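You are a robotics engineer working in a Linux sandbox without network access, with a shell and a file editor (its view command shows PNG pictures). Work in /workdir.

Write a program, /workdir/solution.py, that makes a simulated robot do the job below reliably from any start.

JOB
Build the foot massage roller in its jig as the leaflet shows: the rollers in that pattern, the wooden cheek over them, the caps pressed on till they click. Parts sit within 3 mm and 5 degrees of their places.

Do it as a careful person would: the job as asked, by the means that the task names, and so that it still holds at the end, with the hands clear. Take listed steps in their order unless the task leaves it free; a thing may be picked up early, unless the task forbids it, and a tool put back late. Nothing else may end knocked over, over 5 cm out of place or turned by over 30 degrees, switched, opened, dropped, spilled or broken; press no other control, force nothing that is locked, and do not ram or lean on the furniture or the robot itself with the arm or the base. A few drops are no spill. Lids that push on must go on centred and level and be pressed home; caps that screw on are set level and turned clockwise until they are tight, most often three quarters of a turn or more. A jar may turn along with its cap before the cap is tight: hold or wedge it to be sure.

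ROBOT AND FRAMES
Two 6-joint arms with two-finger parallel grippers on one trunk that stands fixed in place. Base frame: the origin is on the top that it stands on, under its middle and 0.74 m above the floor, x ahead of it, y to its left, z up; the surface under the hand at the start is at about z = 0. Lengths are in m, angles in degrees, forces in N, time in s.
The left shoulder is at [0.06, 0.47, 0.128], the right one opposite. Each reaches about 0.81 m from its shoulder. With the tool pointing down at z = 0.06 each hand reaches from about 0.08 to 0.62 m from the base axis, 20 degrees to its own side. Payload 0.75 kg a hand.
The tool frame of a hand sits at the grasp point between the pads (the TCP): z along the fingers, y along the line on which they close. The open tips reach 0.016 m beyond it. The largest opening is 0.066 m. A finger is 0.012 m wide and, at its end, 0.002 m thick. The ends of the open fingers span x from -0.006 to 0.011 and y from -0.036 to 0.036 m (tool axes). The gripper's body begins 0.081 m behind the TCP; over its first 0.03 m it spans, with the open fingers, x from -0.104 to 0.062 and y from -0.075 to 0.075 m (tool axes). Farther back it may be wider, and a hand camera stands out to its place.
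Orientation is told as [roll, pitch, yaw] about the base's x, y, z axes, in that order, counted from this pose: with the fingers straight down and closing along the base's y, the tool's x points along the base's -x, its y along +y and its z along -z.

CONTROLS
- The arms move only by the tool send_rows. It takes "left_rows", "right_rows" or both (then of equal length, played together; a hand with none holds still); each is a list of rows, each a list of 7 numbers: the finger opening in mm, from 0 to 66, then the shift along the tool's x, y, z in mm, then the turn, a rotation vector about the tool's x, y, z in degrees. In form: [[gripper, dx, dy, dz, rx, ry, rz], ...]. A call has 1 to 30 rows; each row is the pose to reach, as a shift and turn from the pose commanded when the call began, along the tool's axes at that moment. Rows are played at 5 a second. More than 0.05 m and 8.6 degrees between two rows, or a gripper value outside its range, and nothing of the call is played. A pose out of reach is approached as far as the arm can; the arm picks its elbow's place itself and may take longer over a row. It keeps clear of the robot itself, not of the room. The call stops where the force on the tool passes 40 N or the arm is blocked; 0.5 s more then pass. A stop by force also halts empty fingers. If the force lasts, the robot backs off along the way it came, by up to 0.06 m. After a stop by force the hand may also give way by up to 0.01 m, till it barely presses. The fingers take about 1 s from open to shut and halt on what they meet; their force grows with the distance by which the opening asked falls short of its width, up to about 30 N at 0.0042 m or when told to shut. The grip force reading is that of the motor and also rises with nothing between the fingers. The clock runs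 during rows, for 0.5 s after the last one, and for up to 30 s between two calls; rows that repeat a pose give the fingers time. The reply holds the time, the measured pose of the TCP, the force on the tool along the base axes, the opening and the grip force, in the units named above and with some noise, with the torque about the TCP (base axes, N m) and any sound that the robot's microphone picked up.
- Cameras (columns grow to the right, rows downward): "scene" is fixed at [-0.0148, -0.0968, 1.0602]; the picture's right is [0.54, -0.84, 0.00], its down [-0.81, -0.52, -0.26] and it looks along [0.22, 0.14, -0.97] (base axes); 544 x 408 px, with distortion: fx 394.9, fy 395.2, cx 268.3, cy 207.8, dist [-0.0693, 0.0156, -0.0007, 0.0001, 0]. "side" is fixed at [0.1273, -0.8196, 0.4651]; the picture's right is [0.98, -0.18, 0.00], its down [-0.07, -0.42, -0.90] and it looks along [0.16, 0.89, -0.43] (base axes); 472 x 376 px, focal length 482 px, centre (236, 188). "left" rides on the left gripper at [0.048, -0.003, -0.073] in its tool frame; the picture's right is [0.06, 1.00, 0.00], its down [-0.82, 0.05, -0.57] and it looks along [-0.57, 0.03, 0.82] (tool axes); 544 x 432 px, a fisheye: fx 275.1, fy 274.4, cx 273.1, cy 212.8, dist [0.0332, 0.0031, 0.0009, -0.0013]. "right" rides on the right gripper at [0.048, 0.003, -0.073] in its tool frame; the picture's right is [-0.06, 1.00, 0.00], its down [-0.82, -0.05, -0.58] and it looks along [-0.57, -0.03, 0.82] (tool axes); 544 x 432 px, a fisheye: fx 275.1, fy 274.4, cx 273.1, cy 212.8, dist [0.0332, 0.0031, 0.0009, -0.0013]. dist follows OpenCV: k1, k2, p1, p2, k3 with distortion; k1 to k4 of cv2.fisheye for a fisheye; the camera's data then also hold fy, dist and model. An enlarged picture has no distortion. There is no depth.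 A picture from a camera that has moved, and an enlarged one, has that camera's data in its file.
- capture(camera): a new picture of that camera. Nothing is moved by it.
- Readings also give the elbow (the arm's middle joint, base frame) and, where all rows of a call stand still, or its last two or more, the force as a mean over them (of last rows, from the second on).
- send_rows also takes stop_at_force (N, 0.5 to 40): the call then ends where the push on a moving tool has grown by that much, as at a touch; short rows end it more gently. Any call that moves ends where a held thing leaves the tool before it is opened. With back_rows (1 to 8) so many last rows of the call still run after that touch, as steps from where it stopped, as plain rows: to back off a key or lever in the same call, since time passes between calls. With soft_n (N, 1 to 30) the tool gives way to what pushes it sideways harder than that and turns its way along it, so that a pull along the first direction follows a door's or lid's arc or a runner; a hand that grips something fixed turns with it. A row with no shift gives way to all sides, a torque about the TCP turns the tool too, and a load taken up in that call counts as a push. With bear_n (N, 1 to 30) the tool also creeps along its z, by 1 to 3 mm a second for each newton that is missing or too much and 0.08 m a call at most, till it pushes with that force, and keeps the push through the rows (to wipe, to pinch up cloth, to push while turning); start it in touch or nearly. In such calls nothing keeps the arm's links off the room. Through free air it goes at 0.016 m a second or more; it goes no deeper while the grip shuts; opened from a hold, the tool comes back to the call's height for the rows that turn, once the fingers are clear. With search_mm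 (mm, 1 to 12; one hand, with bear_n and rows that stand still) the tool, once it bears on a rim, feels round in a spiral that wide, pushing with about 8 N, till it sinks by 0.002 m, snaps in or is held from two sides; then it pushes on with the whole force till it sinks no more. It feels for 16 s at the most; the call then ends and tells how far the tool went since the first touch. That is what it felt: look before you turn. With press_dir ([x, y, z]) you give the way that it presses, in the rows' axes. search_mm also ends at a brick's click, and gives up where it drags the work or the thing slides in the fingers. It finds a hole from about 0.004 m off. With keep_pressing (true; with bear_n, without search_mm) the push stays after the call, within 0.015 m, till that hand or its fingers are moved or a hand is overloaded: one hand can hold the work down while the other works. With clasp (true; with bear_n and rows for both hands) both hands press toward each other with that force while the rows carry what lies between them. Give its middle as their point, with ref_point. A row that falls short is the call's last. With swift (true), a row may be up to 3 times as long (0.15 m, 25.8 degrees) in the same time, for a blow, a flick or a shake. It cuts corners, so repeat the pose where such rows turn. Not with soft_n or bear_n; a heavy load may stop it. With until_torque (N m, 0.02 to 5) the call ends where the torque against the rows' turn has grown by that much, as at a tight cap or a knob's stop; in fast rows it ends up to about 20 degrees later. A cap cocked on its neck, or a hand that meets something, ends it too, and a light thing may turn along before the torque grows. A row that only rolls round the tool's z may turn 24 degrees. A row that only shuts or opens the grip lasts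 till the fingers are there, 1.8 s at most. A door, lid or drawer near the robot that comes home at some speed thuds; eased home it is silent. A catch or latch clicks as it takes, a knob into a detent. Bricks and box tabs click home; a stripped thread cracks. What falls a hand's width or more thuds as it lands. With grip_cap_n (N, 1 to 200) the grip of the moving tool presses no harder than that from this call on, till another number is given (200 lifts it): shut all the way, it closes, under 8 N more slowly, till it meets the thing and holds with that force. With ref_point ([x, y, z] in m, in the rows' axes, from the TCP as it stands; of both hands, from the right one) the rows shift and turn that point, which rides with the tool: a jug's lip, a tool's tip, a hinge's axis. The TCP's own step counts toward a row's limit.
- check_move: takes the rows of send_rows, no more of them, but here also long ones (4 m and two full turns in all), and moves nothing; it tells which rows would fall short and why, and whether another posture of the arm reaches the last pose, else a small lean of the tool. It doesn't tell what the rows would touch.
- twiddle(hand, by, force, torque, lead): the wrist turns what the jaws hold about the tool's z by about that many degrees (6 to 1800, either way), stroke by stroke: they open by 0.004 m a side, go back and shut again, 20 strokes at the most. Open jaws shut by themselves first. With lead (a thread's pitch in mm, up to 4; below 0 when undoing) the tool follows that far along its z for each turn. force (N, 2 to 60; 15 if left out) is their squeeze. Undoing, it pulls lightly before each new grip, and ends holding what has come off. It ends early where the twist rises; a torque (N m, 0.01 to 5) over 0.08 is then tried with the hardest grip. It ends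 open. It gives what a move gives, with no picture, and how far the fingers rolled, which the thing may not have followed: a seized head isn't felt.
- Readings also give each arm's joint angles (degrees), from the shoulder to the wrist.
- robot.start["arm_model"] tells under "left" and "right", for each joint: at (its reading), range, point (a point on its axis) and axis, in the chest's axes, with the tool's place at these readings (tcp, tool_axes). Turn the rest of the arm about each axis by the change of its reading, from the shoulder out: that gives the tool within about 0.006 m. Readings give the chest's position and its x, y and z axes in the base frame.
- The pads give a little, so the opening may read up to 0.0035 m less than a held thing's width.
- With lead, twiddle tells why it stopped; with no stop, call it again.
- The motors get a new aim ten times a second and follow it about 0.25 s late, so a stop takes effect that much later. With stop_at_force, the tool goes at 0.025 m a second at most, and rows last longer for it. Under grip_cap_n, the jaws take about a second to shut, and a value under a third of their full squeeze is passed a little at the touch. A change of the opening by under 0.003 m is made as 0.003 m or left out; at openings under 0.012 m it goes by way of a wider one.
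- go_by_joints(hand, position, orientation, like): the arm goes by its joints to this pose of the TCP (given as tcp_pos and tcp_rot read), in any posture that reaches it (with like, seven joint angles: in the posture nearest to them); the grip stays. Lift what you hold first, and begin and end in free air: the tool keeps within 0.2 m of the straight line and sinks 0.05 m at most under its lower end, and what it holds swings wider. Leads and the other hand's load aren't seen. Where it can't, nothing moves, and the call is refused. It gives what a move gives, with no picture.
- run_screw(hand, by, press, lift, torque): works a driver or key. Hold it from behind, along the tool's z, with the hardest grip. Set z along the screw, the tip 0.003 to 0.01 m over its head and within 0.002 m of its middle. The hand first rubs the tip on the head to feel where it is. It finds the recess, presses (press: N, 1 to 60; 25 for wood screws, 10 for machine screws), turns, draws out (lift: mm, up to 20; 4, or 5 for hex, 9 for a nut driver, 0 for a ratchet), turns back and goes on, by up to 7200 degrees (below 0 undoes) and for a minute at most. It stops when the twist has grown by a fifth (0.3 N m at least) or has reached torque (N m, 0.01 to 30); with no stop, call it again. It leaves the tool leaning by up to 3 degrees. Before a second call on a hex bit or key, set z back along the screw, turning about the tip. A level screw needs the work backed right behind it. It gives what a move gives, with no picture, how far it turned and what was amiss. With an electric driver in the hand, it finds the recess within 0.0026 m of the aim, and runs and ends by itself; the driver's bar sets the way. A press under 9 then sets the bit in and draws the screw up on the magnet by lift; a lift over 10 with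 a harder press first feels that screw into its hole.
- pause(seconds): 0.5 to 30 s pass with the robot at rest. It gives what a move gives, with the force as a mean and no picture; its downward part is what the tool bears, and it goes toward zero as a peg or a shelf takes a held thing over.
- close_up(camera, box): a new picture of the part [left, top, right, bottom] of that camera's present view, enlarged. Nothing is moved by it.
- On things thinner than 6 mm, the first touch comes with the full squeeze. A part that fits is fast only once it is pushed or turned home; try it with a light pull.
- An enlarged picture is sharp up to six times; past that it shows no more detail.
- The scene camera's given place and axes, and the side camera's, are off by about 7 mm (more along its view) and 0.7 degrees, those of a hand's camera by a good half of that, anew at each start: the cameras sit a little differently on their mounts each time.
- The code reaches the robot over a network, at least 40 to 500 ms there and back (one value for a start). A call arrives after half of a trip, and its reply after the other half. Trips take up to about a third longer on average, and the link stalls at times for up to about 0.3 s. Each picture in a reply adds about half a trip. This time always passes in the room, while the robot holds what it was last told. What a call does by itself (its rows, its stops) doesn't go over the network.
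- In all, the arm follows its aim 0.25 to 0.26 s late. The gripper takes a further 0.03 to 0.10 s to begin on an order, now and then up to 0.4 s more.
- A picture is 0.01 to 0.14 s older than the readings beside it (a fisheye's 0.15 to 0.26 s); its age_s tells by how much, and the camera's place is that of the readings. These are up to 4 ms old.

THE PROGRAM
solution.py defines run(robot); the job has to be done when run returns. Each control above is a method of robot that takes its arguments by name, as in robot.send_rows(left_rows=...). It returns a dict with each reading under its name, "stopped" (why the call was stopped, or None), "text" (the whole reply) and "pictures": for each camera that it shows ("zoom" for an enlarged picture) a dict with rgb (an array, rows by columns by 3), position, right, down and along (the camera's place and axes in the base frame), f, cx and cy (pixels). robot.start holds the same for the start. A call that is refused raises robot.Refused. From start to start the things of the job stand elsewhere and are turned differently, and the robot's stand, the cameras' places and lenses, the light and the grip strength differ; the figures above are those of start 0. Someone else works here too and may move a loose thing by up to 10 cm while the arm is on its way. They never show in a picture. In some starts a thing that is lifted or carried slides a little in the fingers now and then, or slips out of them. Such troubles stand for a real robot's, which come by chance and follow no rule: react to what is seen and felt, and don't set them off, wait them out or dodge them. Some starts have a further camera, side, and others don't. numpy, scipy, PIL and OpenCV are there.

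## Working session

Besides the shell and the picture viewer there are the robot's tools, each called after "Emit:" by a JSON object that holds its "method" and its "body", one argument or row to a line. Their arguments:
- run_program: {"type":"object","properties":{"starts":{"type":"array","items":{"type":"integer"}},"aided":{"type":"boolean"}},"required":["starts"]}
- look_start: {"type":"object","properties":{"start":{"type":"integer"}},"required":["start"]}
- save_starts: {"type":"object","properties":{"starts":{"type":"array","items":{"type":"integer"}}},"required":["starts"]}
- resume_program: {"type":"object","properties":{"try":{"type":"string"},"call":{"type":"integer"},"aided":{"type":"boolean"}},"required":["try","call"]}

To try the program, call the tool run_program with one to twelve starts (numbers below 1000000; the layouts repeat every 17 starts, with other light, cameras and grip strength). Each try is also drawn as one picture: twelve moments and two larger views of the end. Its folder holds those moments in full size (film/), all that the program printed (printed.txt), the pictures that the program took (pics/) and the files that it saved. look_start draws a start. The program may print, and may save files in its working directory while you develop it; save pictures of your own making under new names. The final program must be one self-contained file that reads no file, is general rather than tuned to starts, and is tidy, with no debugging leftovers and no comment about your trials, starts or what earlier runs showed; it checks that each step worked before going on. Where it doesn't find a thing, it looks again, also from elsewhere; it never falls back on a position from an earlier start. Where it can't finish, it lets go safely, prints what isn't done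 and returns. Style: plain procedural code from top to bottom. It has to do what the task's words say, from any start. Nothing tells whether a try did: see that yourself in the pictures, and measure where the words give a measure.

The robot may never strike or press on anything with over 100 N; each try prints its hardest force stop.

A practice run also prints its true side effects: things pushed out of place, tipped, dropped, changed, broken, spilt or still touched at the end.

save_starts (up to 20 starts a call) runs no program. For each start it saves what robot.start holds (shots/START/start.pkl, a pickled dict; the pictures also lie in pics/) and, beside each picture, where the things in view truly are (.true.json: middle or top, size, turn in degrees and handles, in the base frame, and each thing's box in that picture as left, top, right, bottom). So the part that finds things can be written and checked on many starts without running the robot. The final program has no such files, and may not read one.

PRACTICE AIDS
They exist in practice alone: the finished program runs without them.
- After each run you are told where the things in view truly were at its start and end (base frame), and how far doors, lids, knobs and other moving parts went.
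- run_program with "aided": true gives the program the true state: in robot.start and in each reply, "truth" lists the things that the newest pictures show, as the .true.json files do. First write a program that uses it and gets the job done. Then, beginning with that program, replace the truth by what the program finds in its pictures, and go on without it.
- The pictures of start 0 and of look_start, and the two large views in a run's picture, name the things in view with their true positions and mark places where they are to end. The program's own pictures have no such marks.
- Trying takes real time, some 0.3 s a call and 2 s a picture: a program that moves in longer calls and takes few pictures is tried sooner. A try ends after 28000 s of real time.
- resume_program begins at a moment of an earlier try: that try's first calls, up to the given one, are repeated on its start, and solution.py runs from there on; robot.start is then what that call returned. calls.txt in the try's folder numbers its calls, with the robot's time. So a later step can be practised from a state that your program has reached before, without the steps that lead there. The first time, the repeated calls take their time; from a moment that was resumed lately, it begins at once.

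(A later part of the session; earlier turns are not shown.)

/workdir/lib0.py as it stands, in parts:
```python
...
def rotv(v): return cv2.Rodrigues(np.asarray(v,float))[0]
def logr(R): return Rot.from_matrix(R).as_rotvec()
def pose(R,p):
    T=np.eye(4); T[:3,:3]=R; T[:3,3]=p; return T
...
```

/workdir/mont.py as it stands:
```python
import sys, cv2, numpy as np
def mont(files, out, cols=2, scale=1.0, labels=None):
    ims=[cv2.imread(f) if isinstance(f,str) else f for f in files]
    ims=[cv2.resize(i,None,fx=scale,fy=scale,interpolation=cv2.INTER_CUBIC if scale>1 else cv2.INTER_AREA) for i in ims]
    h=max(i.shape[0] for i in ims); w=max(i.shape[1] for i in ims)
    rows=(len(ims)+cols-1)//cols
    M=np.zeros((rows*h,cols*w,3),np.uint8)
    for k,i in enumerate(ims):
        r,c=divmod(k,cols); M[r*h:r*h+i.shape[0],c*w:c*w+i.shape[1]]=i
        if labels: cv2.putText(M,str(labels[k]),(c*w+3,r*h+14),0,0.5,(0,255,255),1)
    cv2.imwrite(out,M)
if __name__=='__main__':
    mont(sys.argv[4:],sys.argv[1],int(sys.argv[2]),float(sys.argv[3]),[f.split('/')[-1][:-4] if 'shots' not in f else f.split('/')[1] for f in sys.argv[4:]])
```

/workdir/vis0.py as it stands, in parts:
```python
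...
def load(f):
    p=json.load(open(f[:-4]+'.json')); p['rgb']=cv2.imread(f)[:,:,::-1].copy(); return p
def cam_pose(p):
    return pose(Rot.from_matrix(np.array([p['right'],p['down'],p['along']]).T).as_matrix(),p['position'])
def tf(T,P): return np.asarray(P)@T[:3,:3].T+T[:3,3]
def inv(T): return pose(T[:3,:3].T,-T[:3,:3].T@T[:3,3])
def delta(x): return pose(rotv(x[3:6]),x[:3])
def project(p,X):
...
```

Emit:
{"method": "run_program", "body": {
  "starts": [0,3]
}}

```text
start 0: the program ran to its end; ended at 143 s after 147 calls; force stops 0; side effects: none; picture: runs/004_start0/film.png
truly, at the start (base frame, m): ridged wooden roller middle [0.193, 0.246, 0.021], turned 169.0 degrees; orange barrel roller middle [0.385, -0.331, 0.021], turned 146.0 degrees; ridged wooden roller middle [0.403, -0.086, 0.021], turned 88.0 degrees; teal fluted roller middle [0.322, 0.409, 0.021], turned 41.0 degrees; ridged wooden roller middle [0.212, -0.329, 0.021], turned -18.0 degrees; teal fluted roller middle [0.389, 0.108, 0.021], turned 102.0 degrees; teal fluted roller middle [0.501, -0.293, 0.013], turned -8.0 degrees; ridged wooden roller middle [0.18, 0.344, 0.021], turned 8.0 degrees; teal fluted roller middle [0.323, -0.137, 0.021], turned -171.0 degrees; ridged wooden roller middle [0.252, -0.271, 0.021], turned 108.0 degrees; orange barrel roller middle [0.26, 0.301, 0.021], turned -43.0 degrees; ridged wooden roller middle [0.193, -0.114, 0.021], turned -110.0 degrees; dark wooden cheek middle [0.392, 0.275, 0.015], turned -90.0 degrees; black end cap middle [0.517, -0.21, 0.008], turned 14.0 degrees; black end cap middle [0.376, 0.023, 0.016], turned -5.0 degrees; black end cap middle [0.207, -0.218, 0.016], turned -144.0 degrees
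truly, at the end (base frame, m): ridged wooden roller middle [0.193, 0.246, 0.021], turned 169.0 degrees; orange barrel roller middle [0.385, -0.331, 0.021], turned 146.0 degrees; ridged wooden roller middle [0.403, -0.086, 0.021], turned 88.0 degrees; teal fluted roller middle [0.322, 0.409, 0.021], turned 41.0 degrees; ridged wooden roller middle [0.212, -0.329, 0.021], turned -18.0 degrees; teal fluted roller middle [0.389, 0.108, 0.021], turned 102.0 degrees; teal fluted roller middle [0.501, -0.293, 0.013], turned -8.0 degrees; ridged wooden roller middle [0.18, 0.344, 0.021], turned 8.0 degrees; teal fluted roller middle [0.323, -0.137, 0.021], turned -171.0 degrees; ridged wooden roller middle [0.252, -0.271, 0.021], turned 108.0 degrees; orange barrel roller middle [0.26, 0.301, 0.021], turned -43.0 degrees; ridged wooden roller middle [0.193, -0.114, 0.021], turned -110.0 degrees; dark wooden cheek middle [0.392, 0.275, 0.015], turned -90.0 degrees; black end cap middle [0.517, -0.21, 0.008], turned 14.0 degrees; black end cap middle [0.376, 0.023, 0.016], turned -5.0 degrees; black end cap middle [0.207, -0.218, 0.016], turned -144.0 degrees
-0.1 -2.5] [ 0.6  0.2 -0.1] [0.2, -1.0, 3.5] [73.5, 7.2, 0.0, 96.6, 0.1, 76.9, 33.3]
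15 [-1.1  0.2 -0.8] [0.4 0.4 0. ] [0.4, -0.3, 4.3] [51.0, 1.2, 0.0, 107.8, 0.0, 71.5, -29.1]
16 [ 0.2  2.4 -0.7] [ 0.2 -0.  -0.1] [0.5, -0.3, 4.0] [27.9, -16.8, 0.0, 128.3, 14.7, 62.3, -68.4]
17 [-1.6  2.6 -4.9] [ 0.2  0.3 -0.1] [-4.7, 4.7, -3.6] [37.5, -15.2, 0.0, 112.5, 0.0, 83.1, -52.6]
18 [-2.9  3.6 -7.2] [0.6 0.7 0.1] [-8.0, 5.4, -3.3] [33.9, 12.5, 0.0, 77.1, 9.5, 88.9, -76.0]
19 [ 0.1  4.6 -3.7] [ 0.6  0.3 -0.1] [0.3, 5.6, -3.4] [87.3, -2.8, 0.0, 100.7, -12.7, 74.9, 59.6]
0 [-1.3 -2.2 -8. ] [-0.9  0.5 -0.3] [-3.3, -7.6, -3.8] [60.0, 9.0, 0.0, 82.2, 0.0, 80.0, 0.2]
1 [-0.7 -0.1 -7.7] [-0.9  0.3  0. ] [-3.4, -6.7, -2.2] [63.0, 21.2, 0.0, 65.8, -0.2, 93.9, 3.0]
2 [ -0.8   2.3 -13.6] [-1.5  0.8  0.3] [3.8, 7.1, 1.5] [62.5, 15.4, 0.0, 75.7, 0.0, 90.7, 32.1]
3 [ 0.9  1.  -8. ] [-0.8  0.4 -0.2] [-4.0, -7.9, -4.8] [62.8, 21.5, 0.0, 65.3, 0.0, 94.1, 2.9]
4 [  0.6   2.5 -17.3] [-2.  1. -0.] [5.9, 10.6, 2.6] [62.8, 19.1, 0.0, 70.7, -0.7, 77.3, 2.9]
5 [-0.3 -0.5 -6.5] [-0.7  0.5 -0.2] [-4.6, -8.9, -3.7] [62.8, 21.2, 0.0, 65.6, 0.2, 94.2, 2.9]
6 [ -1.3   0.6 -14.7] [-1.9  1.2 -0.2] [-0.3, 0.2, -4.1] [61.8, 19.3, 0.0, 60.5, 0.2, 102.4, 2.0]
7 [ 0.7 -1.6 -2.7] [-0.5  0.3 -0.2] [-0.7, -1.4, 1.1] [62.7, 20.9, 0.0, 65.3, 0.0, 94.5, 2.8]
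8 [-2.4 -1.1 -7.3] [-0.7  0.5 -0.2] [-4.7, -8.8, -4.8] [60.8, 22.9, 0.0, 63.0, 0.1, 95.0, -29.0]
9 [-1.1 -0.7 -7.1] [-0.9  0.5  0.3] [-1.8, -2.7, -0.2] [60.7, 23.4, 0.0, 62.3, 0.1, 95.4, 60.4]
10 [-0.8 -0.5 -7.3] [-0.9  0.5 -0.3] [-1.6, -2.4, -0.9] [60.7, 23.4, 0.0, 62.2, -0.1, 95.4, -74.0]
11 [-0.4 -0.7 -7.8] [-1.   0.5  0.3] [-2.0, -2.7, -0.6] [60.8, 23.5, 0.0, 62.3, -0.1, 95.4, 90.4]
12 [ -0.2   1.1 -14.8] [-1.7  0.8  0. ] [4.8, 9.5, 2.5] [60.5, 6.1, 0.0, 87.4, -0.4, 58.4, 0.6]
13 [ 0.9 -1.9 -5.4] [-0.9  0.2 -0.2] [-2.4, -8.5, -3.6] [67.1, 13.9, 0.0, 75.7, 1.7, 106.2, 7.5]
14 [ 0.1 -0.9 -2.6] [-0.6  0.3  0.1] [-0.1, -0.7, 1.6] [73.4, 7.1, 0.0, 96.6, 0.1, 77.0, 33.2]
15 [-2.  -1.   0.4] [-0.4  0.1 -0.1] [0.1, 1.0, 2.9] [51.1, 0.8, 0.0, 108.1, -0.2, 71.5, -28.8]
16 [ 0.4  0.5 -4.9] [-0.3  0.  -0.4] [0.9, 0.1, 3.7] [28.7, -16.2, 0.0, 128.6, 14.6, 61.2, -67.4]
17 [-2.1 -2.3 -5.4] [-0.5  0.5 -0.1] [-4.0, -3.5, -3.2] [37.7, -15.0, 0.0, 112.5, -0.2, 83.3, -52.3]
18 [-5.4 -0.2 -9.1] [-0.7  0.5 -0.1] [-7.1, -4.1, -4.6] [34.6, 12.4, 0.0, 77.7, 9.3, 88.2, -75.4]
19 [ 1.6 -1.6 -7.7] [-1.   0.4 -0.1] [0.7, -6.0, -3.3] [87.0, -1.9, 0.0, 100.3, -12.7, 74.7, 59.7]

start 3: the program ran to its end; ended at 177 s after 147 calls; force stops 0; side effects: none; picture: runs/004_start3/film.png
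truly, at the start (base frame, m): ridged wooden roller middle [0.079, 0.287, 0.013], turned 131.0 degrees; orange barrel roller middle [0.153, -0.076, 0.013], turned 23.0 degrees; ridged wooden roller middle [0.306, 0.406, 0.021], turned 125.0 degrees; teal fluted roller middle [0.344, 0.216, 0.021], turned -64.0 degrees; ridged wooden roller middle [0.572, -0.257, 0.013], turned -108.0 degrees; teal fluted roller middle [0.086, 0.166, 0.013], turned 158.0 degrees; teal fluted roller middle [0.215, -0.183, 0.021], turned 107.0 degrees; ridged wooden roller middle [0.278, 0.342, 0.021], turned -142.0 degrees; teal fluted roller middle [0.195, 0.087, 0.021], turned -27.0 degrees; ridged wooden roller middle [0.395, -0.166, 0.021], turned 73.0 degrees; orange barrel roller middle [0.209, 0.409, 0.021], turned -143.0 degrees; ridged wooden roller middle [0.234, -0.376, 0.021], turned -86.0 degrees; dark wooden cheek middle [0.411, 0.366, 0.015], turned 84.0 degrees; black end cap middle [0.34, -0.122, 0.016], turned 16.0 degrees; black end cap middle [0.264, -0.128, 0.016], turned 158.0 degrees; black end cap middle [0.315, -0.333, 0.016], turned 142.0 degrees
truly, at the end (base frame, m): ridged wooden roller middle [0.079, 0.287, 0.013], turned 131.0 degrees; orange barrel roller middle [0.153, -0.076, 0.013], turned 23.0 degrees; ridged wooden roller middle [0.306, 0.406, 0.021], turned 125.0 degrees; teal fluted roller middle [0.344, 0.216, 0.021], turned -64.0 degrees; ridged wooden roller middle [0.572, -0.257, 0.013], turned -108.0 degrees; teal fluted roller middle [0.086, 0.166, 0.013], turned 158.0 degrees; teal fluted roller middle [0.215, -0.183, 0.021], turned 107.0 degrees; ridged wooden roller middle [0.278, 0.342, 0.021], turned -142.0 degrees; teal fluted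 roller middle [0.195, 0.087, 0.021], turned -27.0 degrees; ridged wooden roller middle [0.395, -0.166, 0.021], turned 73.0 degrees; orange barrel roller middle [0.209, 0.409, 0.021], turned -143.0 degrees; ridged wooden roller middle [0.234, -0.376, 0.021], turned -86.0 degrees; dark wooden cheek middle [0.411, 0.366, 0.015], turned 84.0 degrees; black end cap middle [0.34, -0.122, 0.016], turned 16.0 degrees; black end cap middle [0.264, -0.128, 0.016], turned 158.0 degrees; black end cap middle [0.315, -0.333, 0.016], turned 142.0 degrees
4 [ 0.1  1.6 -0.3] [ 0.3  0.2 -0. ] [0.8, -0.6, 3.0] [73.3, 6.7, 0.0, 96.7, 0.2, 77.0, 33.2]
15 [-0.6  1.8 -2.6] [0.3 0.2 0.2] [1.4, -0.6, 3.6] [50.7, 1.0, 0.0, 108.4, 0.0, 71.0, -29.1]
16 [-1.5  0.9 -0.5] [ 0.3 -0.  -0.2] [1.0, -0.3, 4.4] [28.5, -17.0, 0.0, 128.4, 14.6, 62.3, -67.8]
17 [-2.2  3.  -4.2] [0.5 0.6 0. ] [-4.7, 3.6, -4.7] [37.5, -15.1, 0.0, 112.3, -0.1, 83.6, -52.5]
18 [-1.9  0.9 -6.8] [0.8 0.5 0.3] [-7.5, 4.4, -4.1] [34.2, 13.0, 0.0, 76.4, 9.3, 89.1, -75.6]
19 [-2.  -1.1 -8.3] [ 1.   0.2 -0.2] [-0.5, 4.7, -1.7] [87.7, -1.4, 0.0, 99.9, -12.9, 74.8, 60.0]
0 [-1.8 -2.9 -8.9] [-1.1  0.7 -0.4] [-3.2, -6.6, -2.7] [59.9, 9.0, 0.0, 82.3, 0.1, 80.1, 0.2]
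1 [ 0.5 -2.6 -7.9] [-0.8  0.2  0.2] [-4.2, -8.7, -3.7] [62.7, 20.7, 0.0, 66.5, -0.1, 93.6, 2.5]
2 [  0.7  -0.2 -13. ] [-1.5  0.8  0.4] [5.4, 9.1, 1.6] [62.1, 15.1, 0.0, 75.9, 0.1, 90.8, 31.7]
3 [-1.2 -2.4 -7.4] [-1.1  0.5 -0.2] [-3.9, -8.2, -2.5] [62.9, 20.9, 0.0, 66.2, 0.0, 94.2, 3.1]
4 [ -0.6   0.7 -15.1] [-2.   1.3 -0.3] [3.9, 5.7, -0.1] [62.7, 18.9, 0.0, 70.6, -0.6, 78.0, 3.0]
5 [ 0.1 -2.5 -5.8] [-0.9  0.5  0. ] [-4.3, -9.4, -4.0] [62.7, 20.8, 0.0, 66.0, 0.1, 94.2, 2.7]
6 [ -0.7   2.8 -18.2] [-2.   1.2 -0.2] [1.3, 2.4, -4.1] [61.9, 19.8, 0.0, 60.4, 0.1, 102.2, 2.1]
7 [-0.9 -1.3 -5.2] [-0.6  0.4 -0. ] [0.8, 1.2, 3.5] [62.8, 20.7, 0.0, 66.0, 0.1, 94.0, 2.8]
8 [-2.4 -1.7 -7.5] [-0.6  0.3 -0.1] [-5.2, -8.3, -2.8] [60.9, 22.7, 0.0, 63.4, -0.1, 94.6, -29.1]
9 [-0.5 -1.2 -7.8] [-0.8  0.3  0.4] [-1.3, -2.1, -0.1] [60.8, 23.1, 0.0, 62.8, -0.1, 95.0, 60.3]
10 [-0.9 -0.6 -6.9] [-0.9  0.6 -0.4] [0.4, -0.4, 0.8] [60.7, 23.4, 0.0, 62.2, 0.0, 95.5, -73.9]
11 [ 0.2 -0.3 -7.3] [-0.9  0.5  0.4] [0.6, 0.1, 1.8] [60.7, 23.5, 0.0, 62.2, 0.1, 95.4, 90.2]
12 [ -0.1   3.  -14.1] [-1.8  1.1 -0.2] [4.4, 9.2, 2.3] [60.6, 6.5, 0.0, 86.7, -0.5, 58.9, 1.0]
13 [-0.2 -0.6 -4.4] [-0.5  0.2 -0.2] [-2.6, -7.2, -4.4] [67.2, 13.8, 0.0, 75.6, 1.9, 106.0, 7.6]
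14 [ 0.3 -1.1 -1.7] [-0.5  0.5  0.2] [0.0, 0.3, 3.4] [73.2, 7.0, 0.0, 96.7, 0.3, 77.0, 32.9]
15 [ 1.3 -2.7 -0.5] [-0.4  0.3 -0.3] [-0.2, 1.2, 3.3] [50.4, 1.0, 0.0, 108.0, -0.1, 71.5, -29.3]
16 [ 2.2 -2.5 -0.4] [-0.2  0.4  0.2] [0.1, -0.6, 3.9] [27.6, -16.3, 0.0, 127.8, 14.9, 62.8, -68.8]
17 [-1.2 -3.5 -3.7] [-0.1  0.5 -0. ] [-4.5, -2.5, -3.7] [37.1, -15.1, 0.0, 112.2, 0.2, 83.4, -53.0]
18 [ 0.5 -1.3 -5.8] [-0.8  0.5 -0.2] [-7.4, -4.1, -3.6] [34.0, 13.3, 0.0, 75.8, 9.2, 89.4, -75.8]
19 [-0.6 -4.  -6.3] [-0.8  0.   0.1] [0.4, -6.4, -3.1] [87.5, -2.6, 0.0, 100.8, -13.0, 74.7, 59.9]
```

```bash
cd /workdir; cat > jigfit0.py <<'E'
from vis0 import *
D0=dict(a1=.045,b1=.108,h1=.028,a2=.0335,b2=.0965,h2=.038,a3=.0255,b3=.0885,h3=.042,rr=.004,h4=.172,rt=.0025,sp=.055,h0=.008)
def rect(a,b,z,side,n,trim=0.03):
    t=np.linspace(-1+trim,1-trim,n)
    if side<2: s=(-1,1)[side]; return np.c_[np.full(n,s*a),t*b,np.full(n,z)],np.tile([0,1.,0],(n,1)),np.tile([s,0,0.],(n,1))
    s=(-1,1)[side-2]; return np.c_[t*a,np.full(n,s*b),np.full(n,z)],np.tile([1.,0,0],(n,1)),np.tile([0,s,0.],(n,1))
def model(d,eye,eye0,fine=True):
    P=[];Tn=[];K=[]
    def add(p,t,k): P.append(p);Tn.append(t);K.extend([k]*len(p))
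    for side in range(4):
        n=30 if side<2 else 14; s=(-1,1)[side%2]; e=s*eye0[side//2]
        ext=lambda k:(d['a'+k],d['b'+k])[side//2]; ext0=lambda k:(D0['a'+k],D0['b'+k])[side//2]
        vis=e>ext0('1')
        p,t,o=rect(d['a1'],d['b1'],d['h0'] if vis else d['h1'],side,n); add(p,t,'out')
        if not fine: continue
        if e>ext0('1')+0.03: p,t,o=rect(d['a1'],d['b1'],d['h1'],side,n); add(p,t,'pl')
        p,t,o=rect(d['a2'],d['b2'],d['h2'],side,n); add(p,t,'fr')
        if e>ext0('2')+0.04: p,t,o=rect(d['a2'],d['b2'],d['h1'],side,n); add(p,t,'frb')
        if e>ext0('3'): p,t,o=rect(d['a3'],d['b3'],d['h2'],side,n); add(p,t,'in')
    if fine:
      for y in(-1,0,1):
        c=np.array([0,y*d['sp'],0]); v=eye[:2]-c[:2]; L=np.linalg.norm(v); v=v/L; u=np.array([-v[1],v[0]])
        if np.linalg.norm(eye0[:2]-c[:2])<0.02: continue
        for s in(-1,1):
            q=d['rr']/L; o=np.r_[d['rr']*(q*v+s*np.sqrt(max(1-q*q,0))*u),0]
            z=np.linspace(d['h3']+.01,d['h4']-.004,16); add(c+o+z[:,None]*[0,0,1.],np.tile([0,0,1.],(16,1)),'rod')
        a=np.linspace(0,2*np.pi,12,endpoint=False)
        add(c+np.c_[d['rt']*np.cos(a),d['rt']*np.sin(a),np.full(12,d['h4'])],np.c_[-np.sin(a),np.cos(a),0*a],'tip')
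    return np.vstack(P),np.vstack(Tn),np.array(K)
def feat(p,sig):
    I=np.log(cv2.GaussianBlur(p['rgb'].astype(np.float32),(0,0),sig)+12); return I
def match(p,I,X,Tn,rng,blue=None):
    uv=project(p,X); t=project(p,X+1e-4*Tn)-uv; t/=np.linalg.norm(t,axis=1)[:,None]; n=np.c_[-t[:,1],t[:,0]]
    s=np.arange(-rng-1,rng+1.01,0.5)
    S=uv[:,None]+s[None,:,None]*n[:,None]
    pr=sum(cv2.remap(I,(S[...,0]+k*t[:,:1]).astype(np.float32),(S[...,1]+k*t[:,1:]).astype(np.float32),cv2.INTER_LINEAR,borderMode=cv2.BORDER_REPLICATE) for k in(-1,0,1))/3
    g=pr[:,2:]-pr[:,:-2]; g=np.linalg.norm(g,axis=2); s=s[1:-1]
    k=np.argmax(g[:,1:-1]*np.exp(-0.5*(s[1:-1]/rng)**2),1)+1; i=np.arange(len(k))
    a,b,c=g[i,k-1],g[i,k],g[i,k+1]; off=s[k]+0.5*np.clip(0.5*(a-c)/np.minimum(a-2*b+c,-1e-9),-1,1)
    h,w=I.shape[:2]; ok=(uv[:,0]>3)&(uv[:,1]>3)&(uv[:,0]<w-4)&(uv[:,1]<h-4)&(b>0.025)&(b>=a)&(b>=c)&(X[:,2]>0.01)
    dark=pr.max(2).min(1)<np.log(12+38)
    return uv+off[:,None]*n,n,ok&~dark
def coarse(p,C):
    I=feat(p,1.5); bl=I[...,2]-I[...,0]
    xs,ys=np.meshgrid(np.arange(-.12,.12,.001),np.arange(-.19,.19,.001))
    uv=project(p,tf(inv(C),np.c_[xs.ravel(),ys.ravel(),np.full(xs.size,.033)])).astype(np.float32).reshape(*xs.shape,2)
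    M=np.clip(cv2.remap(bl,uv[...,0],uv[...,1],cv2.INTER_LINEAR,borderValue=0.1),-.1,.5)
    best=None
    for a in np.radians(np.arange(-10,11,2)):
        u,v=np.meshgrid(np.arange(-70,71),np.arange(-130,131)); x=u*np.cos(a)+v*np.sin(a); y=-u*np.sin(a)+v*np.cos(a)
        ring=(abs(x)<45)&(abs(y)<108)&~((abs(x)<26)&(abs(y)<89)); rest=(abs(x)<57)&(abs(y)<120)&~ring
        R=cv2.matchTemplate(M,(ring/ring.sum()-rest/rest.sum()).astype(np.float32),cv2.TM_CCORR); _,m,_,l=cv2.minMaxLoc(R)
        if best is None or m>best[0]: best=(m,pose(rotv([0,0,a]),[xs[0,l[0]+70],ys[l[1]+130,0],0]))
    return inv(best[1])@C
def fit(p,C,d,rngs=((14,0),(8,0),(5,0),(4,1),(3,1),(2,1),(1.5,1))):
    sc=p['f']/275
    for rng,fine in rngs:
        I=feat(p,max(0.7,rng*sc/5)); P,Tn,K=model(d,C[:3,3],C[:3,3],fine); W=inv(C)
        tg,n,ok=match(p,I,tf(W,P),Tn@W[:3,:3].T,rng*sc)
        A=pose(np.eye(3),[0,0,.03]) 
        mv=lambda x:A@delta(x)@inv(A)@C
        res=lambda x:np.r_[((project(p,tf(inv(mv(x)),P[ok]))-tg[ok])*n[ok]).sum(1)/(0.25*rng*sc),x[:3]/.02,x[3:]/.05]
        s=least_squares(res,np.zeros(6),loss='cauchy',x_scale=[.001]*3+[.01]*3); C=mv(s.x)
    return C,(tg,n,ok,K,res(s.x)[:-6]*0.25*rng*sc)
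def draw(p,C,d,m):
    im=cv2.resize(p['rgb'][:,:,::-1],None,fx=2,fy=2,interpolation=cv2.INTER_CUBIC); P,_,_=model(d,C[:3,3],C[:3,3])
    for u in project(p,tf(inv(C),P)): cv2.circle(im,tuple(int(v) for v in np.clip((u*2+.5)*16,-1e6,1e6)),16,(0,0,255),-1,cv2.LINE_AA,4)
    for u in m[0][m[2]]: cv2.circle(im,tuple(int(v) for v in (u*2+.5)*16),16,(0,255,0),-1,cv2.LINE_AA,4)
    return im
E
cat > t3.py <<'E'
from jigfit0 import *
from mont import mont
out={};ims=[]
for run,J in(('004_start0',[.3,.031]),('004_start3',[.285,0.03])):
    fs=[f for f in sorted(glob.glob(f'runs/{run}/pics/*.png')) if ('zoom' in f or 'left' in f or 'right' in f) and '/000_' not in f]
    for f in fs:
        p=load(f); C0=inv(pose(np.eye(3),[*J,0]))@cam_pose(p)
        if 'zoom' in f: C,m=fit(p,C,D0,((3,1),(2,1),(1.5,1),(1,1))); ims.append(draw(p,C,D0,m))
        else: C,m=fit(p,coarse(p,C0),D0)
        out[f]=(C,m); print(f[-13:],m[2].sum(),np.median(abs(m[4])).round(2),(C[:3,3]-C0[:3,3]).round(4)*1000,np.degrees(logr(C[:3,:3]@C0[:3,:3].T)).round(1)) if 'start0' in f and 'left' in f else 0
pickle.dump(out,open('jf.pkl','wb'))
mont(ims[:4],'v/a.png',2,0.8)
E
python3 t3.py
```

```text
/006_left.png 141 0.26 [20.2 26.1 -0.4] [-0.8 -0.1 -4.6]
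/011_left.png 146 0.26 [  3.2 -16.   -0.9] [ 4.8 -3.1 -4. ]
/014_left.png 117 0.39 [19.1 -6.7 10.3] [ 3.5  1.  -3.9]
/019_left.png 160 0.37 [  2.6 -15.4  -0.6] [ 4.7 -3.2 -4.1]
/022_left.png 160 0.19 [ 5.8 -4.1 -0.8] [ 3.1 -3.5 -4.4]
/026_left.png 162 0.28 [  3.6 -16.7  -0.2] [ 5.  -3.  -4.2]
/030_left.png 148 0.31 [  6.9 -20.2   1. ] [ 5.3 -2.1 -3.5]
/033_left.png 156 0.22 [  3.4 -14.3  -1.4] [ 4.4 -3.1 -4.2]
/037_left.png 139 0.22 [ -7.5 -13.1  -0.6] [ 3.9 -5.  -4. ]
/040_left.png 154 0.22 [  1.3 -12.   -3.9] [ 5.6 -3.2 -4. ]
/044_left.png 155 0.22 [13.2 -8.4 -2.7] [ 2.9  0.8 -4.5]
/048_left.png 150 0.27 [-6.  -3.7 -8.6] [ 4.3 -4.6 -3.8]
/052_left.png 96 0.25 [10.3 -1.2  2.2] [ 3.3 -3.2 -4.4]
/055_left.png 192 0.19 [ 9.6 29.9 -5.6] [-2.1 -1.6 -5.4]
/061_left.png 248 0.31 [ 6.9 -0.7 -2. ] [ 2.  -2.9 -5.2]
/067_left.png 149 0.19 [ 6.3 -6.   2.8] [ 3.5 -2.1 -5.7]
/072_left.png 199 0.17 [5. 1. 3.] [ 3.6 -1.7 -6.1]
/077_left.png 192 0.17 [ 4.7 -0.6  6.2] [ 3.9 -1.8 -5. ]
/080_left.png 241 0.16 [ 7.1 -7.9  4.4] [ 4.1 -1.3 -5.1]
/084_left.png 235 0.21 [10.5 -2.   2.7] [ 1.9 -3.2 -4.4]
```

View /workdir/v/a.png

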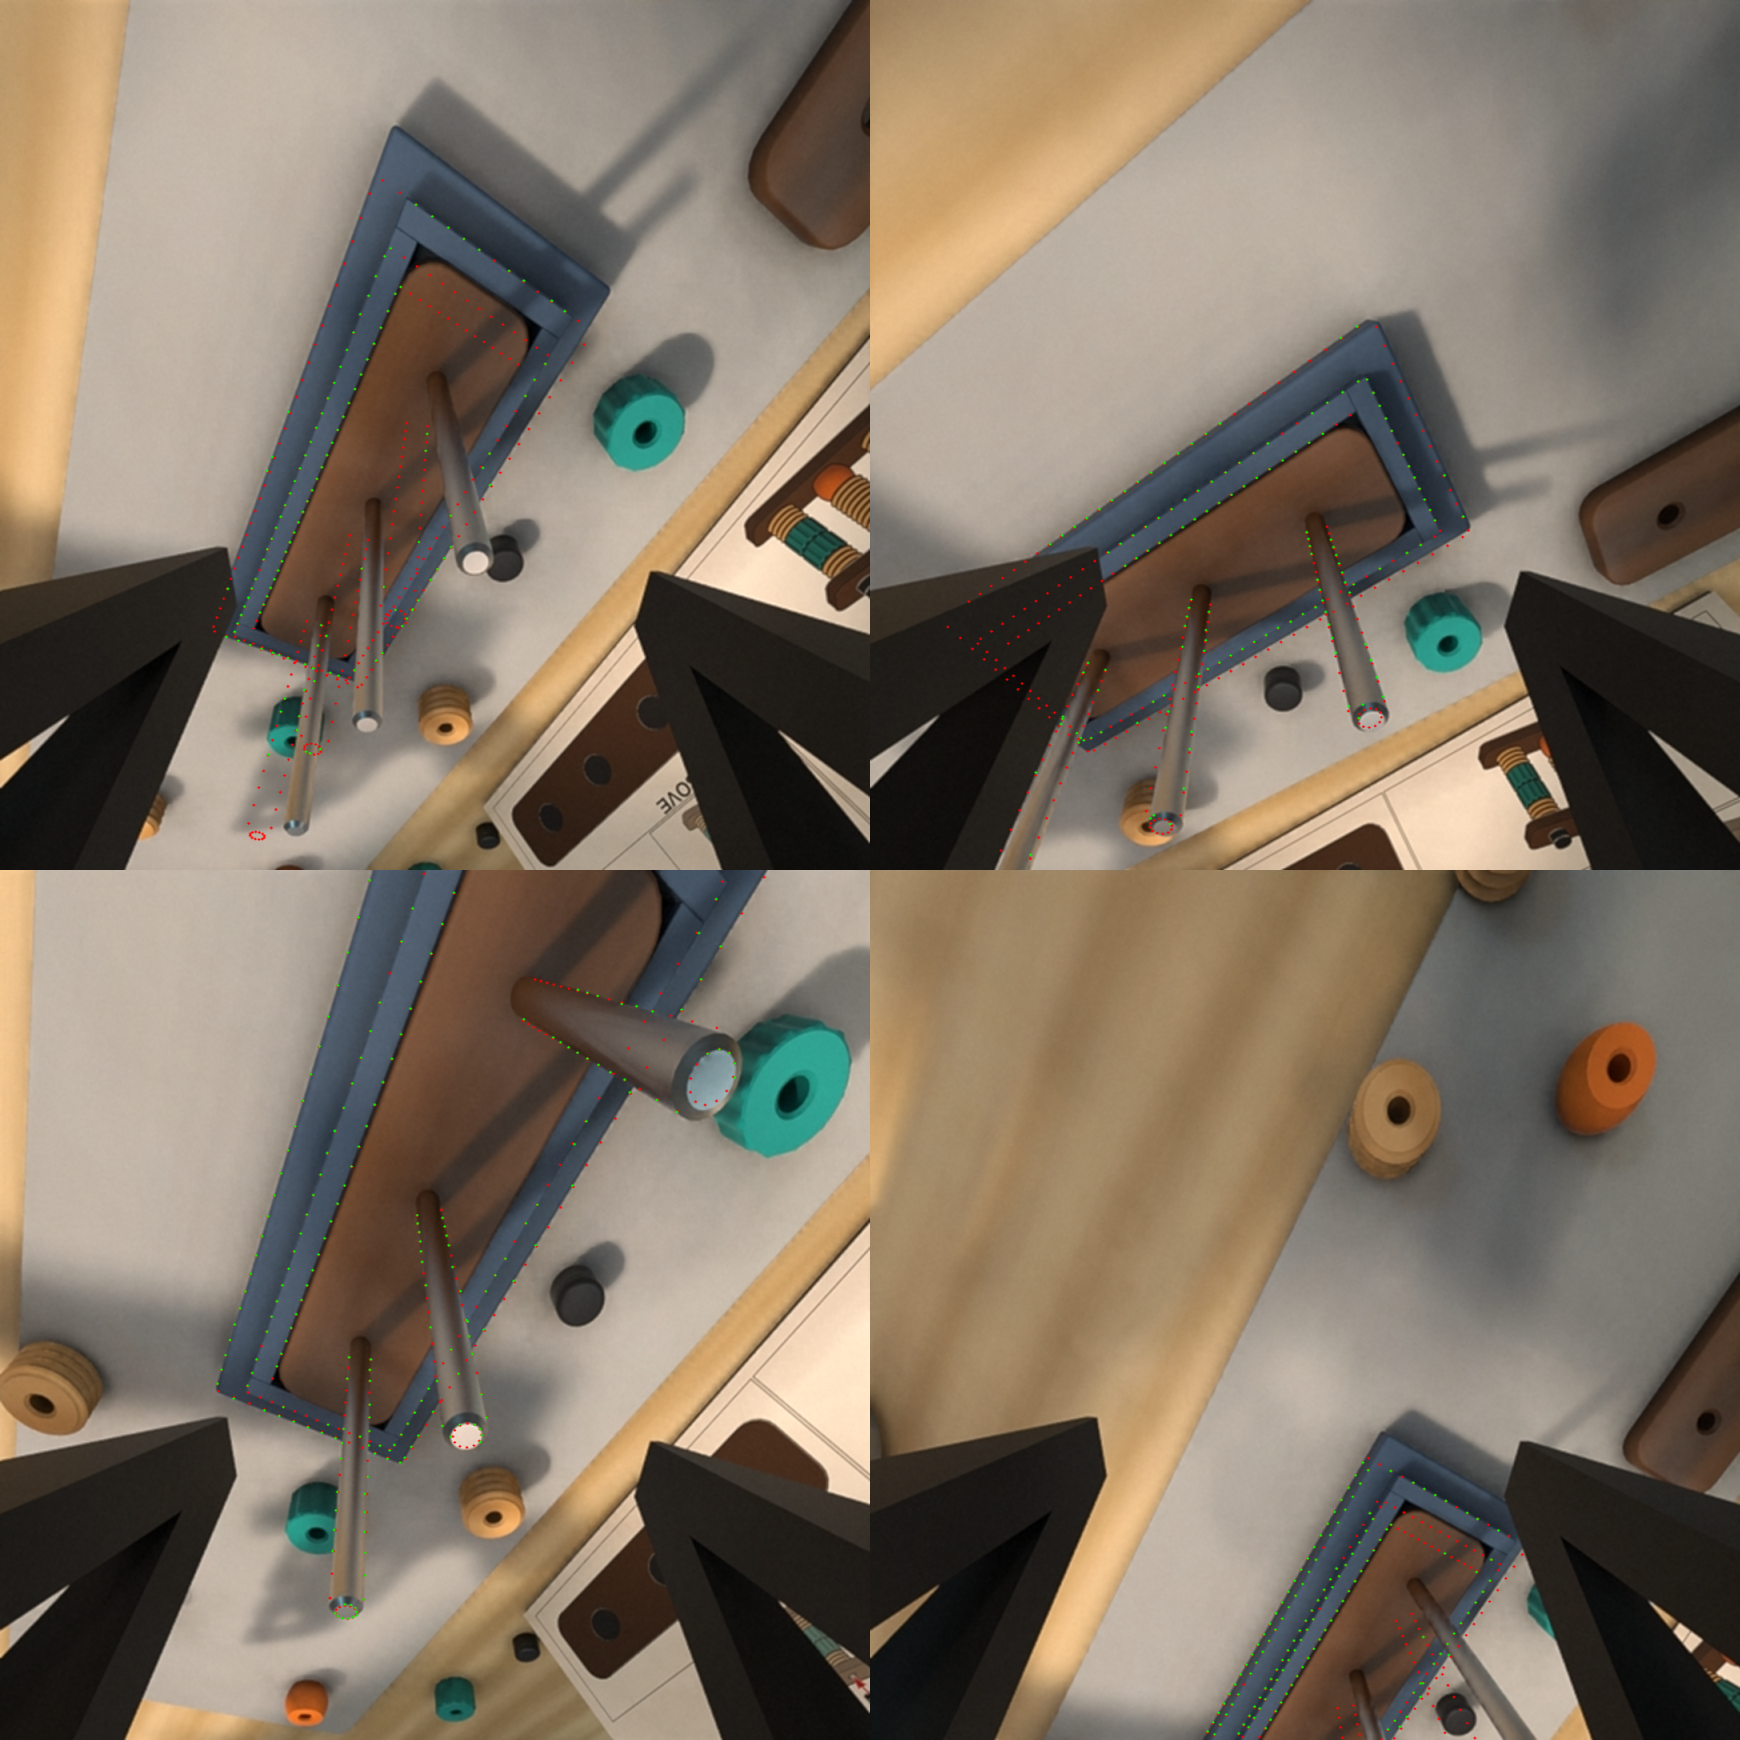

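```bash
cd /workdir; python3 - <<'E'
s=open('jigfit0.py').read()
a=s.index('def model');b=s.index('def coarse')
new='''def model(d,eye,eye0,fine=True):
    P=[];Tn=[];K=[];O=[]
    def add(p,t,o,k): P.append(p);Tn.append(t);K.extend([k]*len(p));O.append(o)
    for side in range(4):
        n=30 if side<2 else 14; s=(-1,1)[side%2]; e=s*eye0[side//2]
        ext0=lambda k:(D0['a'+k],D0['b'+k])[side//2]
        vis=e>ext0('1')
        hid=(ext0('2')-e)*(.010)/(eye0[2]-.038)>.009
        if not hid: add(*rect(d['a1'],d['b1'],d['h0'] if vis else d['h1'],side,n),'out')
        if e>ext0('3')-.01: p,t,o=rect(d['a3'],d['b3'],d['h2'],side,n,.15 if side<2 else .45); add(p,t,-o,'in')
        else: p,t,o=rect(d['a4'],d['b4'],d['h3'],side,n,.15 if side<2 else .45); add(p,t,-o,'ch')
        if not fine: continue
        if e>ext0('1')+0.03: add(*rect(d['a1'],d['b1'],d['h1'],side,n),'pl')
        if not hid: add(*rect(d['a2'],d['b2'],d['h2'],side,n),'fr')
        if e>ext0('2')+0.05: add(*rect(d['a2'],d['b2'],d['h1'],side,n),'frb')
    if fine:
      for y in(-1,0,1):
        c=np.array([0,y*d['sp'],0]); v=eye[:2]-c[:2]; L=np.linalg.norm(v); v=v/L; u=np.array([-v[1],v[0]])
        if np.linalg.norm(eye0[:2]-[0,y*.055])<0.02: continue
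        for s in(-1,1):
            q=d['rr']/L; o=np.r_[d['rr']*(q*v+s*np.sqrt(max(1-q*q,0))*u),0]
            z=np.linspace(d['h3']+.01,d['h4']-.004,16); add(c+o+z[:,None]*[0,0,1.],np.tile([0,0,1.],(16,1)),np.tile(o,(16,1)),'rod')
        a=np.linspace(0,2*np.pi,12,endpoint=False); o=np.c_[np.cos(a),np.sin(a),0*a]
        add(c+d['rt']*o+[0,0,d['h4']],np.c_[-np.sin(a),np.cos(a),0*a],o,'tip')
    return np.vstack(P),np.vstack(Tn),np.array(K),np.vstack(O)
def feat(p,sig):
    I=cv2.GaussianBlur(p['rgb'].astype(np.float32),(0,0),sig); return I
def match(p,I,X,Tn,rng,K,O,fine):
    uv=project(p,X); t=project(p,X+1e-4*Tn)-uv; t/=np.linalg.norm(t,axis=1)[:,None]; n=np.c_[-t[:,1],t[:,0]]
    n*=np.sign(((project(p,X+1e-4*O)-uv)*n).sum(1))[:,None]
    s=np.arange(-np.ceil(rng)-1,np.ceil(rng)+1.01,0.5)
    S=uv[:,None]+s[None,:,None]*n[:,None]
    pr=sum(cv2.remap(I,(S[...,0]+k*t[:,:1]).astype(np.float32),(S[...,1]+k*t[:,1:]).astype(np.float32),cv2.INTER_LINEAR,borderMode=cv2.BORDER_REPLICATE) for k in(-1,0,1))/3
    g=(pr[:,2:]-pr[:,:-2])/(pr.mean((1,2))[:,None,None]+12); g=np.linalg.norm(g,axis=2); s=s[1:-1]
    bl=np.log(pr[...,2]+12)-np.log(pr[...,0]+12); gb=bl[:,:-2]-bl[:,2:]
    sg=np.isin(K,['out','in','ch'])
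    g[sg]=(g*(gb>0))[sg] if fine>1 else gb[sg]*2
    k=np.argmax(g[:,1:-1]*np.exp(-0.5*(s[1:-1]/rng)**2),1)+1; i=np.arange(len(k))
    a,b,c=g[i,k-1],g[i,k],g[i,k+1]; off=s[k]+0.5*np.clip(0.5*(a-c)/np.minimum(a-2*b+c,-1e-9),-1,1)
    h,w=I.shape[:2]; ok=(uv[:,0]>3)&(uv[:,1]>3)&(uv[:,0]<w-4)&(uv[:,1]<h-4)&(b>0.025)&(b>=a)&(b>=c)&(X[:,2]>0.01)
    dark=np.maximum(pr[:,0].max(1),0)<40; dark|=pr[:,-1].max(1)<40
    return uv+off[:,None]*n,n,ok&~dark
'''
s=s[:a]+new+s[b:]
s=s.replace("h0=.008)","h0=.008,a4=.0245,b4=.0875)").replace("I=feat(p,1.5); bl=I[...,2]-I[...,0]","I=np.log(feat(p,1.5)+12); bl=I[...,2]-I[...,0]")
s=s.replace("P,Tn,K=model(d,C[:3,3],C[:3,3],fine)","P,Tn,K,O=model(d,C[:3,3],C[:3,3],fine)").replace("Tn@W[:3,:3].T,rng*sc)","Tn@W[:3,:3].T,rng*sc,K,O@W[:3,:3].T,fine)").replace("P,_,_=model","P,_,_,_=model")
s=s.replace("((14,0),(8,0),(5,0),(4,1),(3,1),(2,1),(1.5,1))","((20,0),(14,0),(8,0),(5,0),(3,0),(4,1),(3,1),(2,2),(1.5,2))").replace("max(0.7,rng*sc/5)","max(0.7,rng*sc/8)")
open('jigfit0.py','w').write(s)
E
cat > t3.py <<'E'
from jigfit0 import *
from mont import mont
out={};ims=[]
for run,J in(('004_start0',[.3,.031]),('004_start3',[.285,0.03])):
    fs=[f for f in sorted(glob.glob(f'runs/{run}/pics/*.png')) if ('zoom' in f or 'left' in f or 'right' in f) and '/000_' not in f]
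    for f in fs:
        p=load(f); C0=inv(pose(np.eye(3),[*J,0]))@cam_pose(p)
        if 'zoom' in f: C,m=fit(p,C,D0,((3,1),(2,2),(1.5,2),(1,2))); ims.append(draw(p,C,D0,m))
        else: C,m=fit(p,coarse(p,C0),D0)
        out[f]=(C,m); print(f[-13:],m[2].sum(),np.median(abs(m[4])).round(2),(C[:3,3]-C0[:3,3]).round(4)*1000,np.degrees(logr(C[:3,:3]@C0[:3,:3].T)).round(1)) if 'start0' in f and 'left' in f else 0
pickle.dump(out,open('jf.pkl','wb'))
# dims
fs=[f for f in out if 'zoom' in f]
d=dict(D0); keys=[k for k in d if k not in('sp','h0')]; Cs={f:out[f][0] for f in fs}; pics={f:load(f) for f in fs}
from scipy.sparse import lil_matrix
for it in range(4):
    M={}
    for f in fs:
        p=pics[f];C=Cs[f];W=inv(C); P,Tn,K,O=model(d,C[:3,3],C[:3,3]); M[f]=(C[:3,3].copy(),*match(p,feat(p,.7),tf(W,P),Tn@W[:3,:3].T,(5,3,2,2)[it],K,O@W[:3,:3].T,2),K)
    def res(x):
        dd=dict(d); dd.update({k:d[k]+v for k,v in zip(keys,x)}); r=[]
        for j,f in enumerate(fs):
            C=delta(x[len(keys)+6*j:][:6])@Cs[f]; e0,tg,n,ok,K=M[f]; P=model(dd,e0,e0)[0]
            r.append(((project(pics[f],tf(inv(C),P[ok]))-tg[ok])*n[ok]).sum(1)/.4)
        return np.concatenate(r+[x[:len(keys)]/.003])
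    ns=[M[f][3].sum() for f in fs]; S=lil_matrix((sum(ns)+len(keys),len(keys)+6*len(fs))); S[:,:len(keys)]=1; o=0
    for j,n in enumerate(ns): S[o:o+n,len(keys)+6*j:len(keys)+6*j+6]=1; o+=n
    s=least_squares(res,np.zeros(len(keys)+6*len(fs)),loss='cauchy',x_scale=.001,jac_sparsity=S,max_nfev=15,tr_options=dict(atol=1e-10,btol=1e-10))
    d.update({k:d[k]+v for k,v in zip(keys,s.x)})
    for j,f in enumerate(fs): Cs[f]=delta(s.x[len(keys)+6*j:][:6])@Cs[f]
    print({k:round(float(v)*1000,2) for k,v in d.items()},np.median(abs(s.fun))*.4,len(s.fun))
mont([draw(pics[f],Cs[f],d,M[f][1:]) for f in fs[::3]],'v/a.png',3,0.5)
E
python3 t3.py
```

```text
/006_left.png 256 0.3 [ 6.4 -3.2 -1.2] [ 2.9 -3.2 -4.4]
/011_left.png 195 0.26 [ 5.1 -9.8  0.1] [ 3.9 -2.7 -4. ]
/014_left.png 175 0.26 [ 6.2  0.5 -2.1] [ 2.3 -2.6 -4.5]
/019_left.png 237 0.26 [ 5.1 -2.8 -1.9] [ 2.4 -2.8 -4.3]
/022_left.png 196 0.28 [ 5.6 -3.9 -1. ] [ 3.1 -3.5 -4.4]
/026_left.png 269 0.35 [ 5.2 -3.  -1.9] [ 2.5 -2.8 -4.3]
/030_left.png 223 0.26 [ 6.7 -7.  -0.1] [ 3.3 -2.2 -3.7]
/033_left.png 258 0.29 [ 5.6 -3.  -2.1] [ 2.5 -2.8 -4.2]
/037_left.png 247 0.22 [ 3.  -5.9 -0.8] [ 2.6 -2.7 -4.2]
/040_left.png 242 0.3 [ 5.4  2.4 -5. ] [ 2.6 -2.5 -4.2]
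/044_left.png 146 0.21 [13.7 -6.9 -3.1] [ 2.5  0.9 -4.4]
/048_left.png 176 0.26 [-5.1  3.  -7.8] [ 3.  -4.3 -4.1]
/052_left.png 155 0.2 [ 6.4 -4.4  0.6] [ 3.6 -4.1 -4.3]
/055_left.png 228 0.23 [  1.7 -15.    4.4] [ 4.3 -2.3 -3.7]
/061_left.png 191 0.23 [ 7.1 -1.2  1. ] [ 2.1 -2.4 -5.1]
/067_left.png 206 0.19 [ 5.8 -2.2 -3.6] [ 2.1 -2.3 -5.6]
/072_left.png 225 0.24 [5.2 1.2 0.8] [ 3.3 -1.7 -6.1]
/077_left.png 221 0.18 [ 5.5 -1.3  3.9] [ 3.8 -1.6 -5. ]
/080_left.png 273 0.12 [ 2.7 -5.   4.3] [ 3.6 -2.1 -4.7]
/084_left.png 198 0.16 [ -0.2 -18.4   5.7] [ 4.3 -4.2 -2.5]
{'a1': 45.0, 'b1': 109.95, 'h1': 26.92, 'a2': 33.47, 'b2': 96.6, 'h2': 38.62, 'a3': 25.78, 'b3': 88.91, 'h3': 40.51, 'rr': 3.98, 'h4': 171.8, 'rt': 2.67, 'sp': 55.0, 'h0': 8.0, 'a4': 25.48, 'b4': 88.84} 0.16471642320307622 4486
{'a1': 44.97, 'b1': 110.02, 'h1': 26.98, 'a2': 33.47, 'b2': 96.56, 'h2': 38.58, 'a3': 25.78, 'b3': 88.9, 'h3': 40.41, 'rr': 3.98, 'h4': 171.78, 'rt': 2.67, 'sp': 55.0, 'h0': 8.0, 'a4': 25.58, 'b4': 88.91} 0.1330409385637041 4398
{'a1': 44.97, 'b1': 110.03, 'h1': 26.97, 'a2': 33.47, 'b2': 96.55, 'h2': 38.55, 'a3': 25.78, 'b3': 88.88, 'h3': 40.36, 'rr': 3.99, 'h4': 171.79, 'rt': 2.67, 'sp': 55.0, 'h0': 8.0, 'a4': 25.63, 'b4': 88.94} 0.11564616203762212 4137
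{'a1': 44.98, 'b1': 110.05, 'h1': 26.96, 'a2': 33.47, 'b2': 96.55, 'h2': 38.56, 'a3': 25.78, 'b3': 88.89, 'h3': 40.37, 'rr': 3.99, 'h4': 171.78, 'rt': 2.67, 'sp': 55.0, 'h0': 8.0, 'a4': 25.63, 'b4': 88.95} 0.1145167479224088 4151
```

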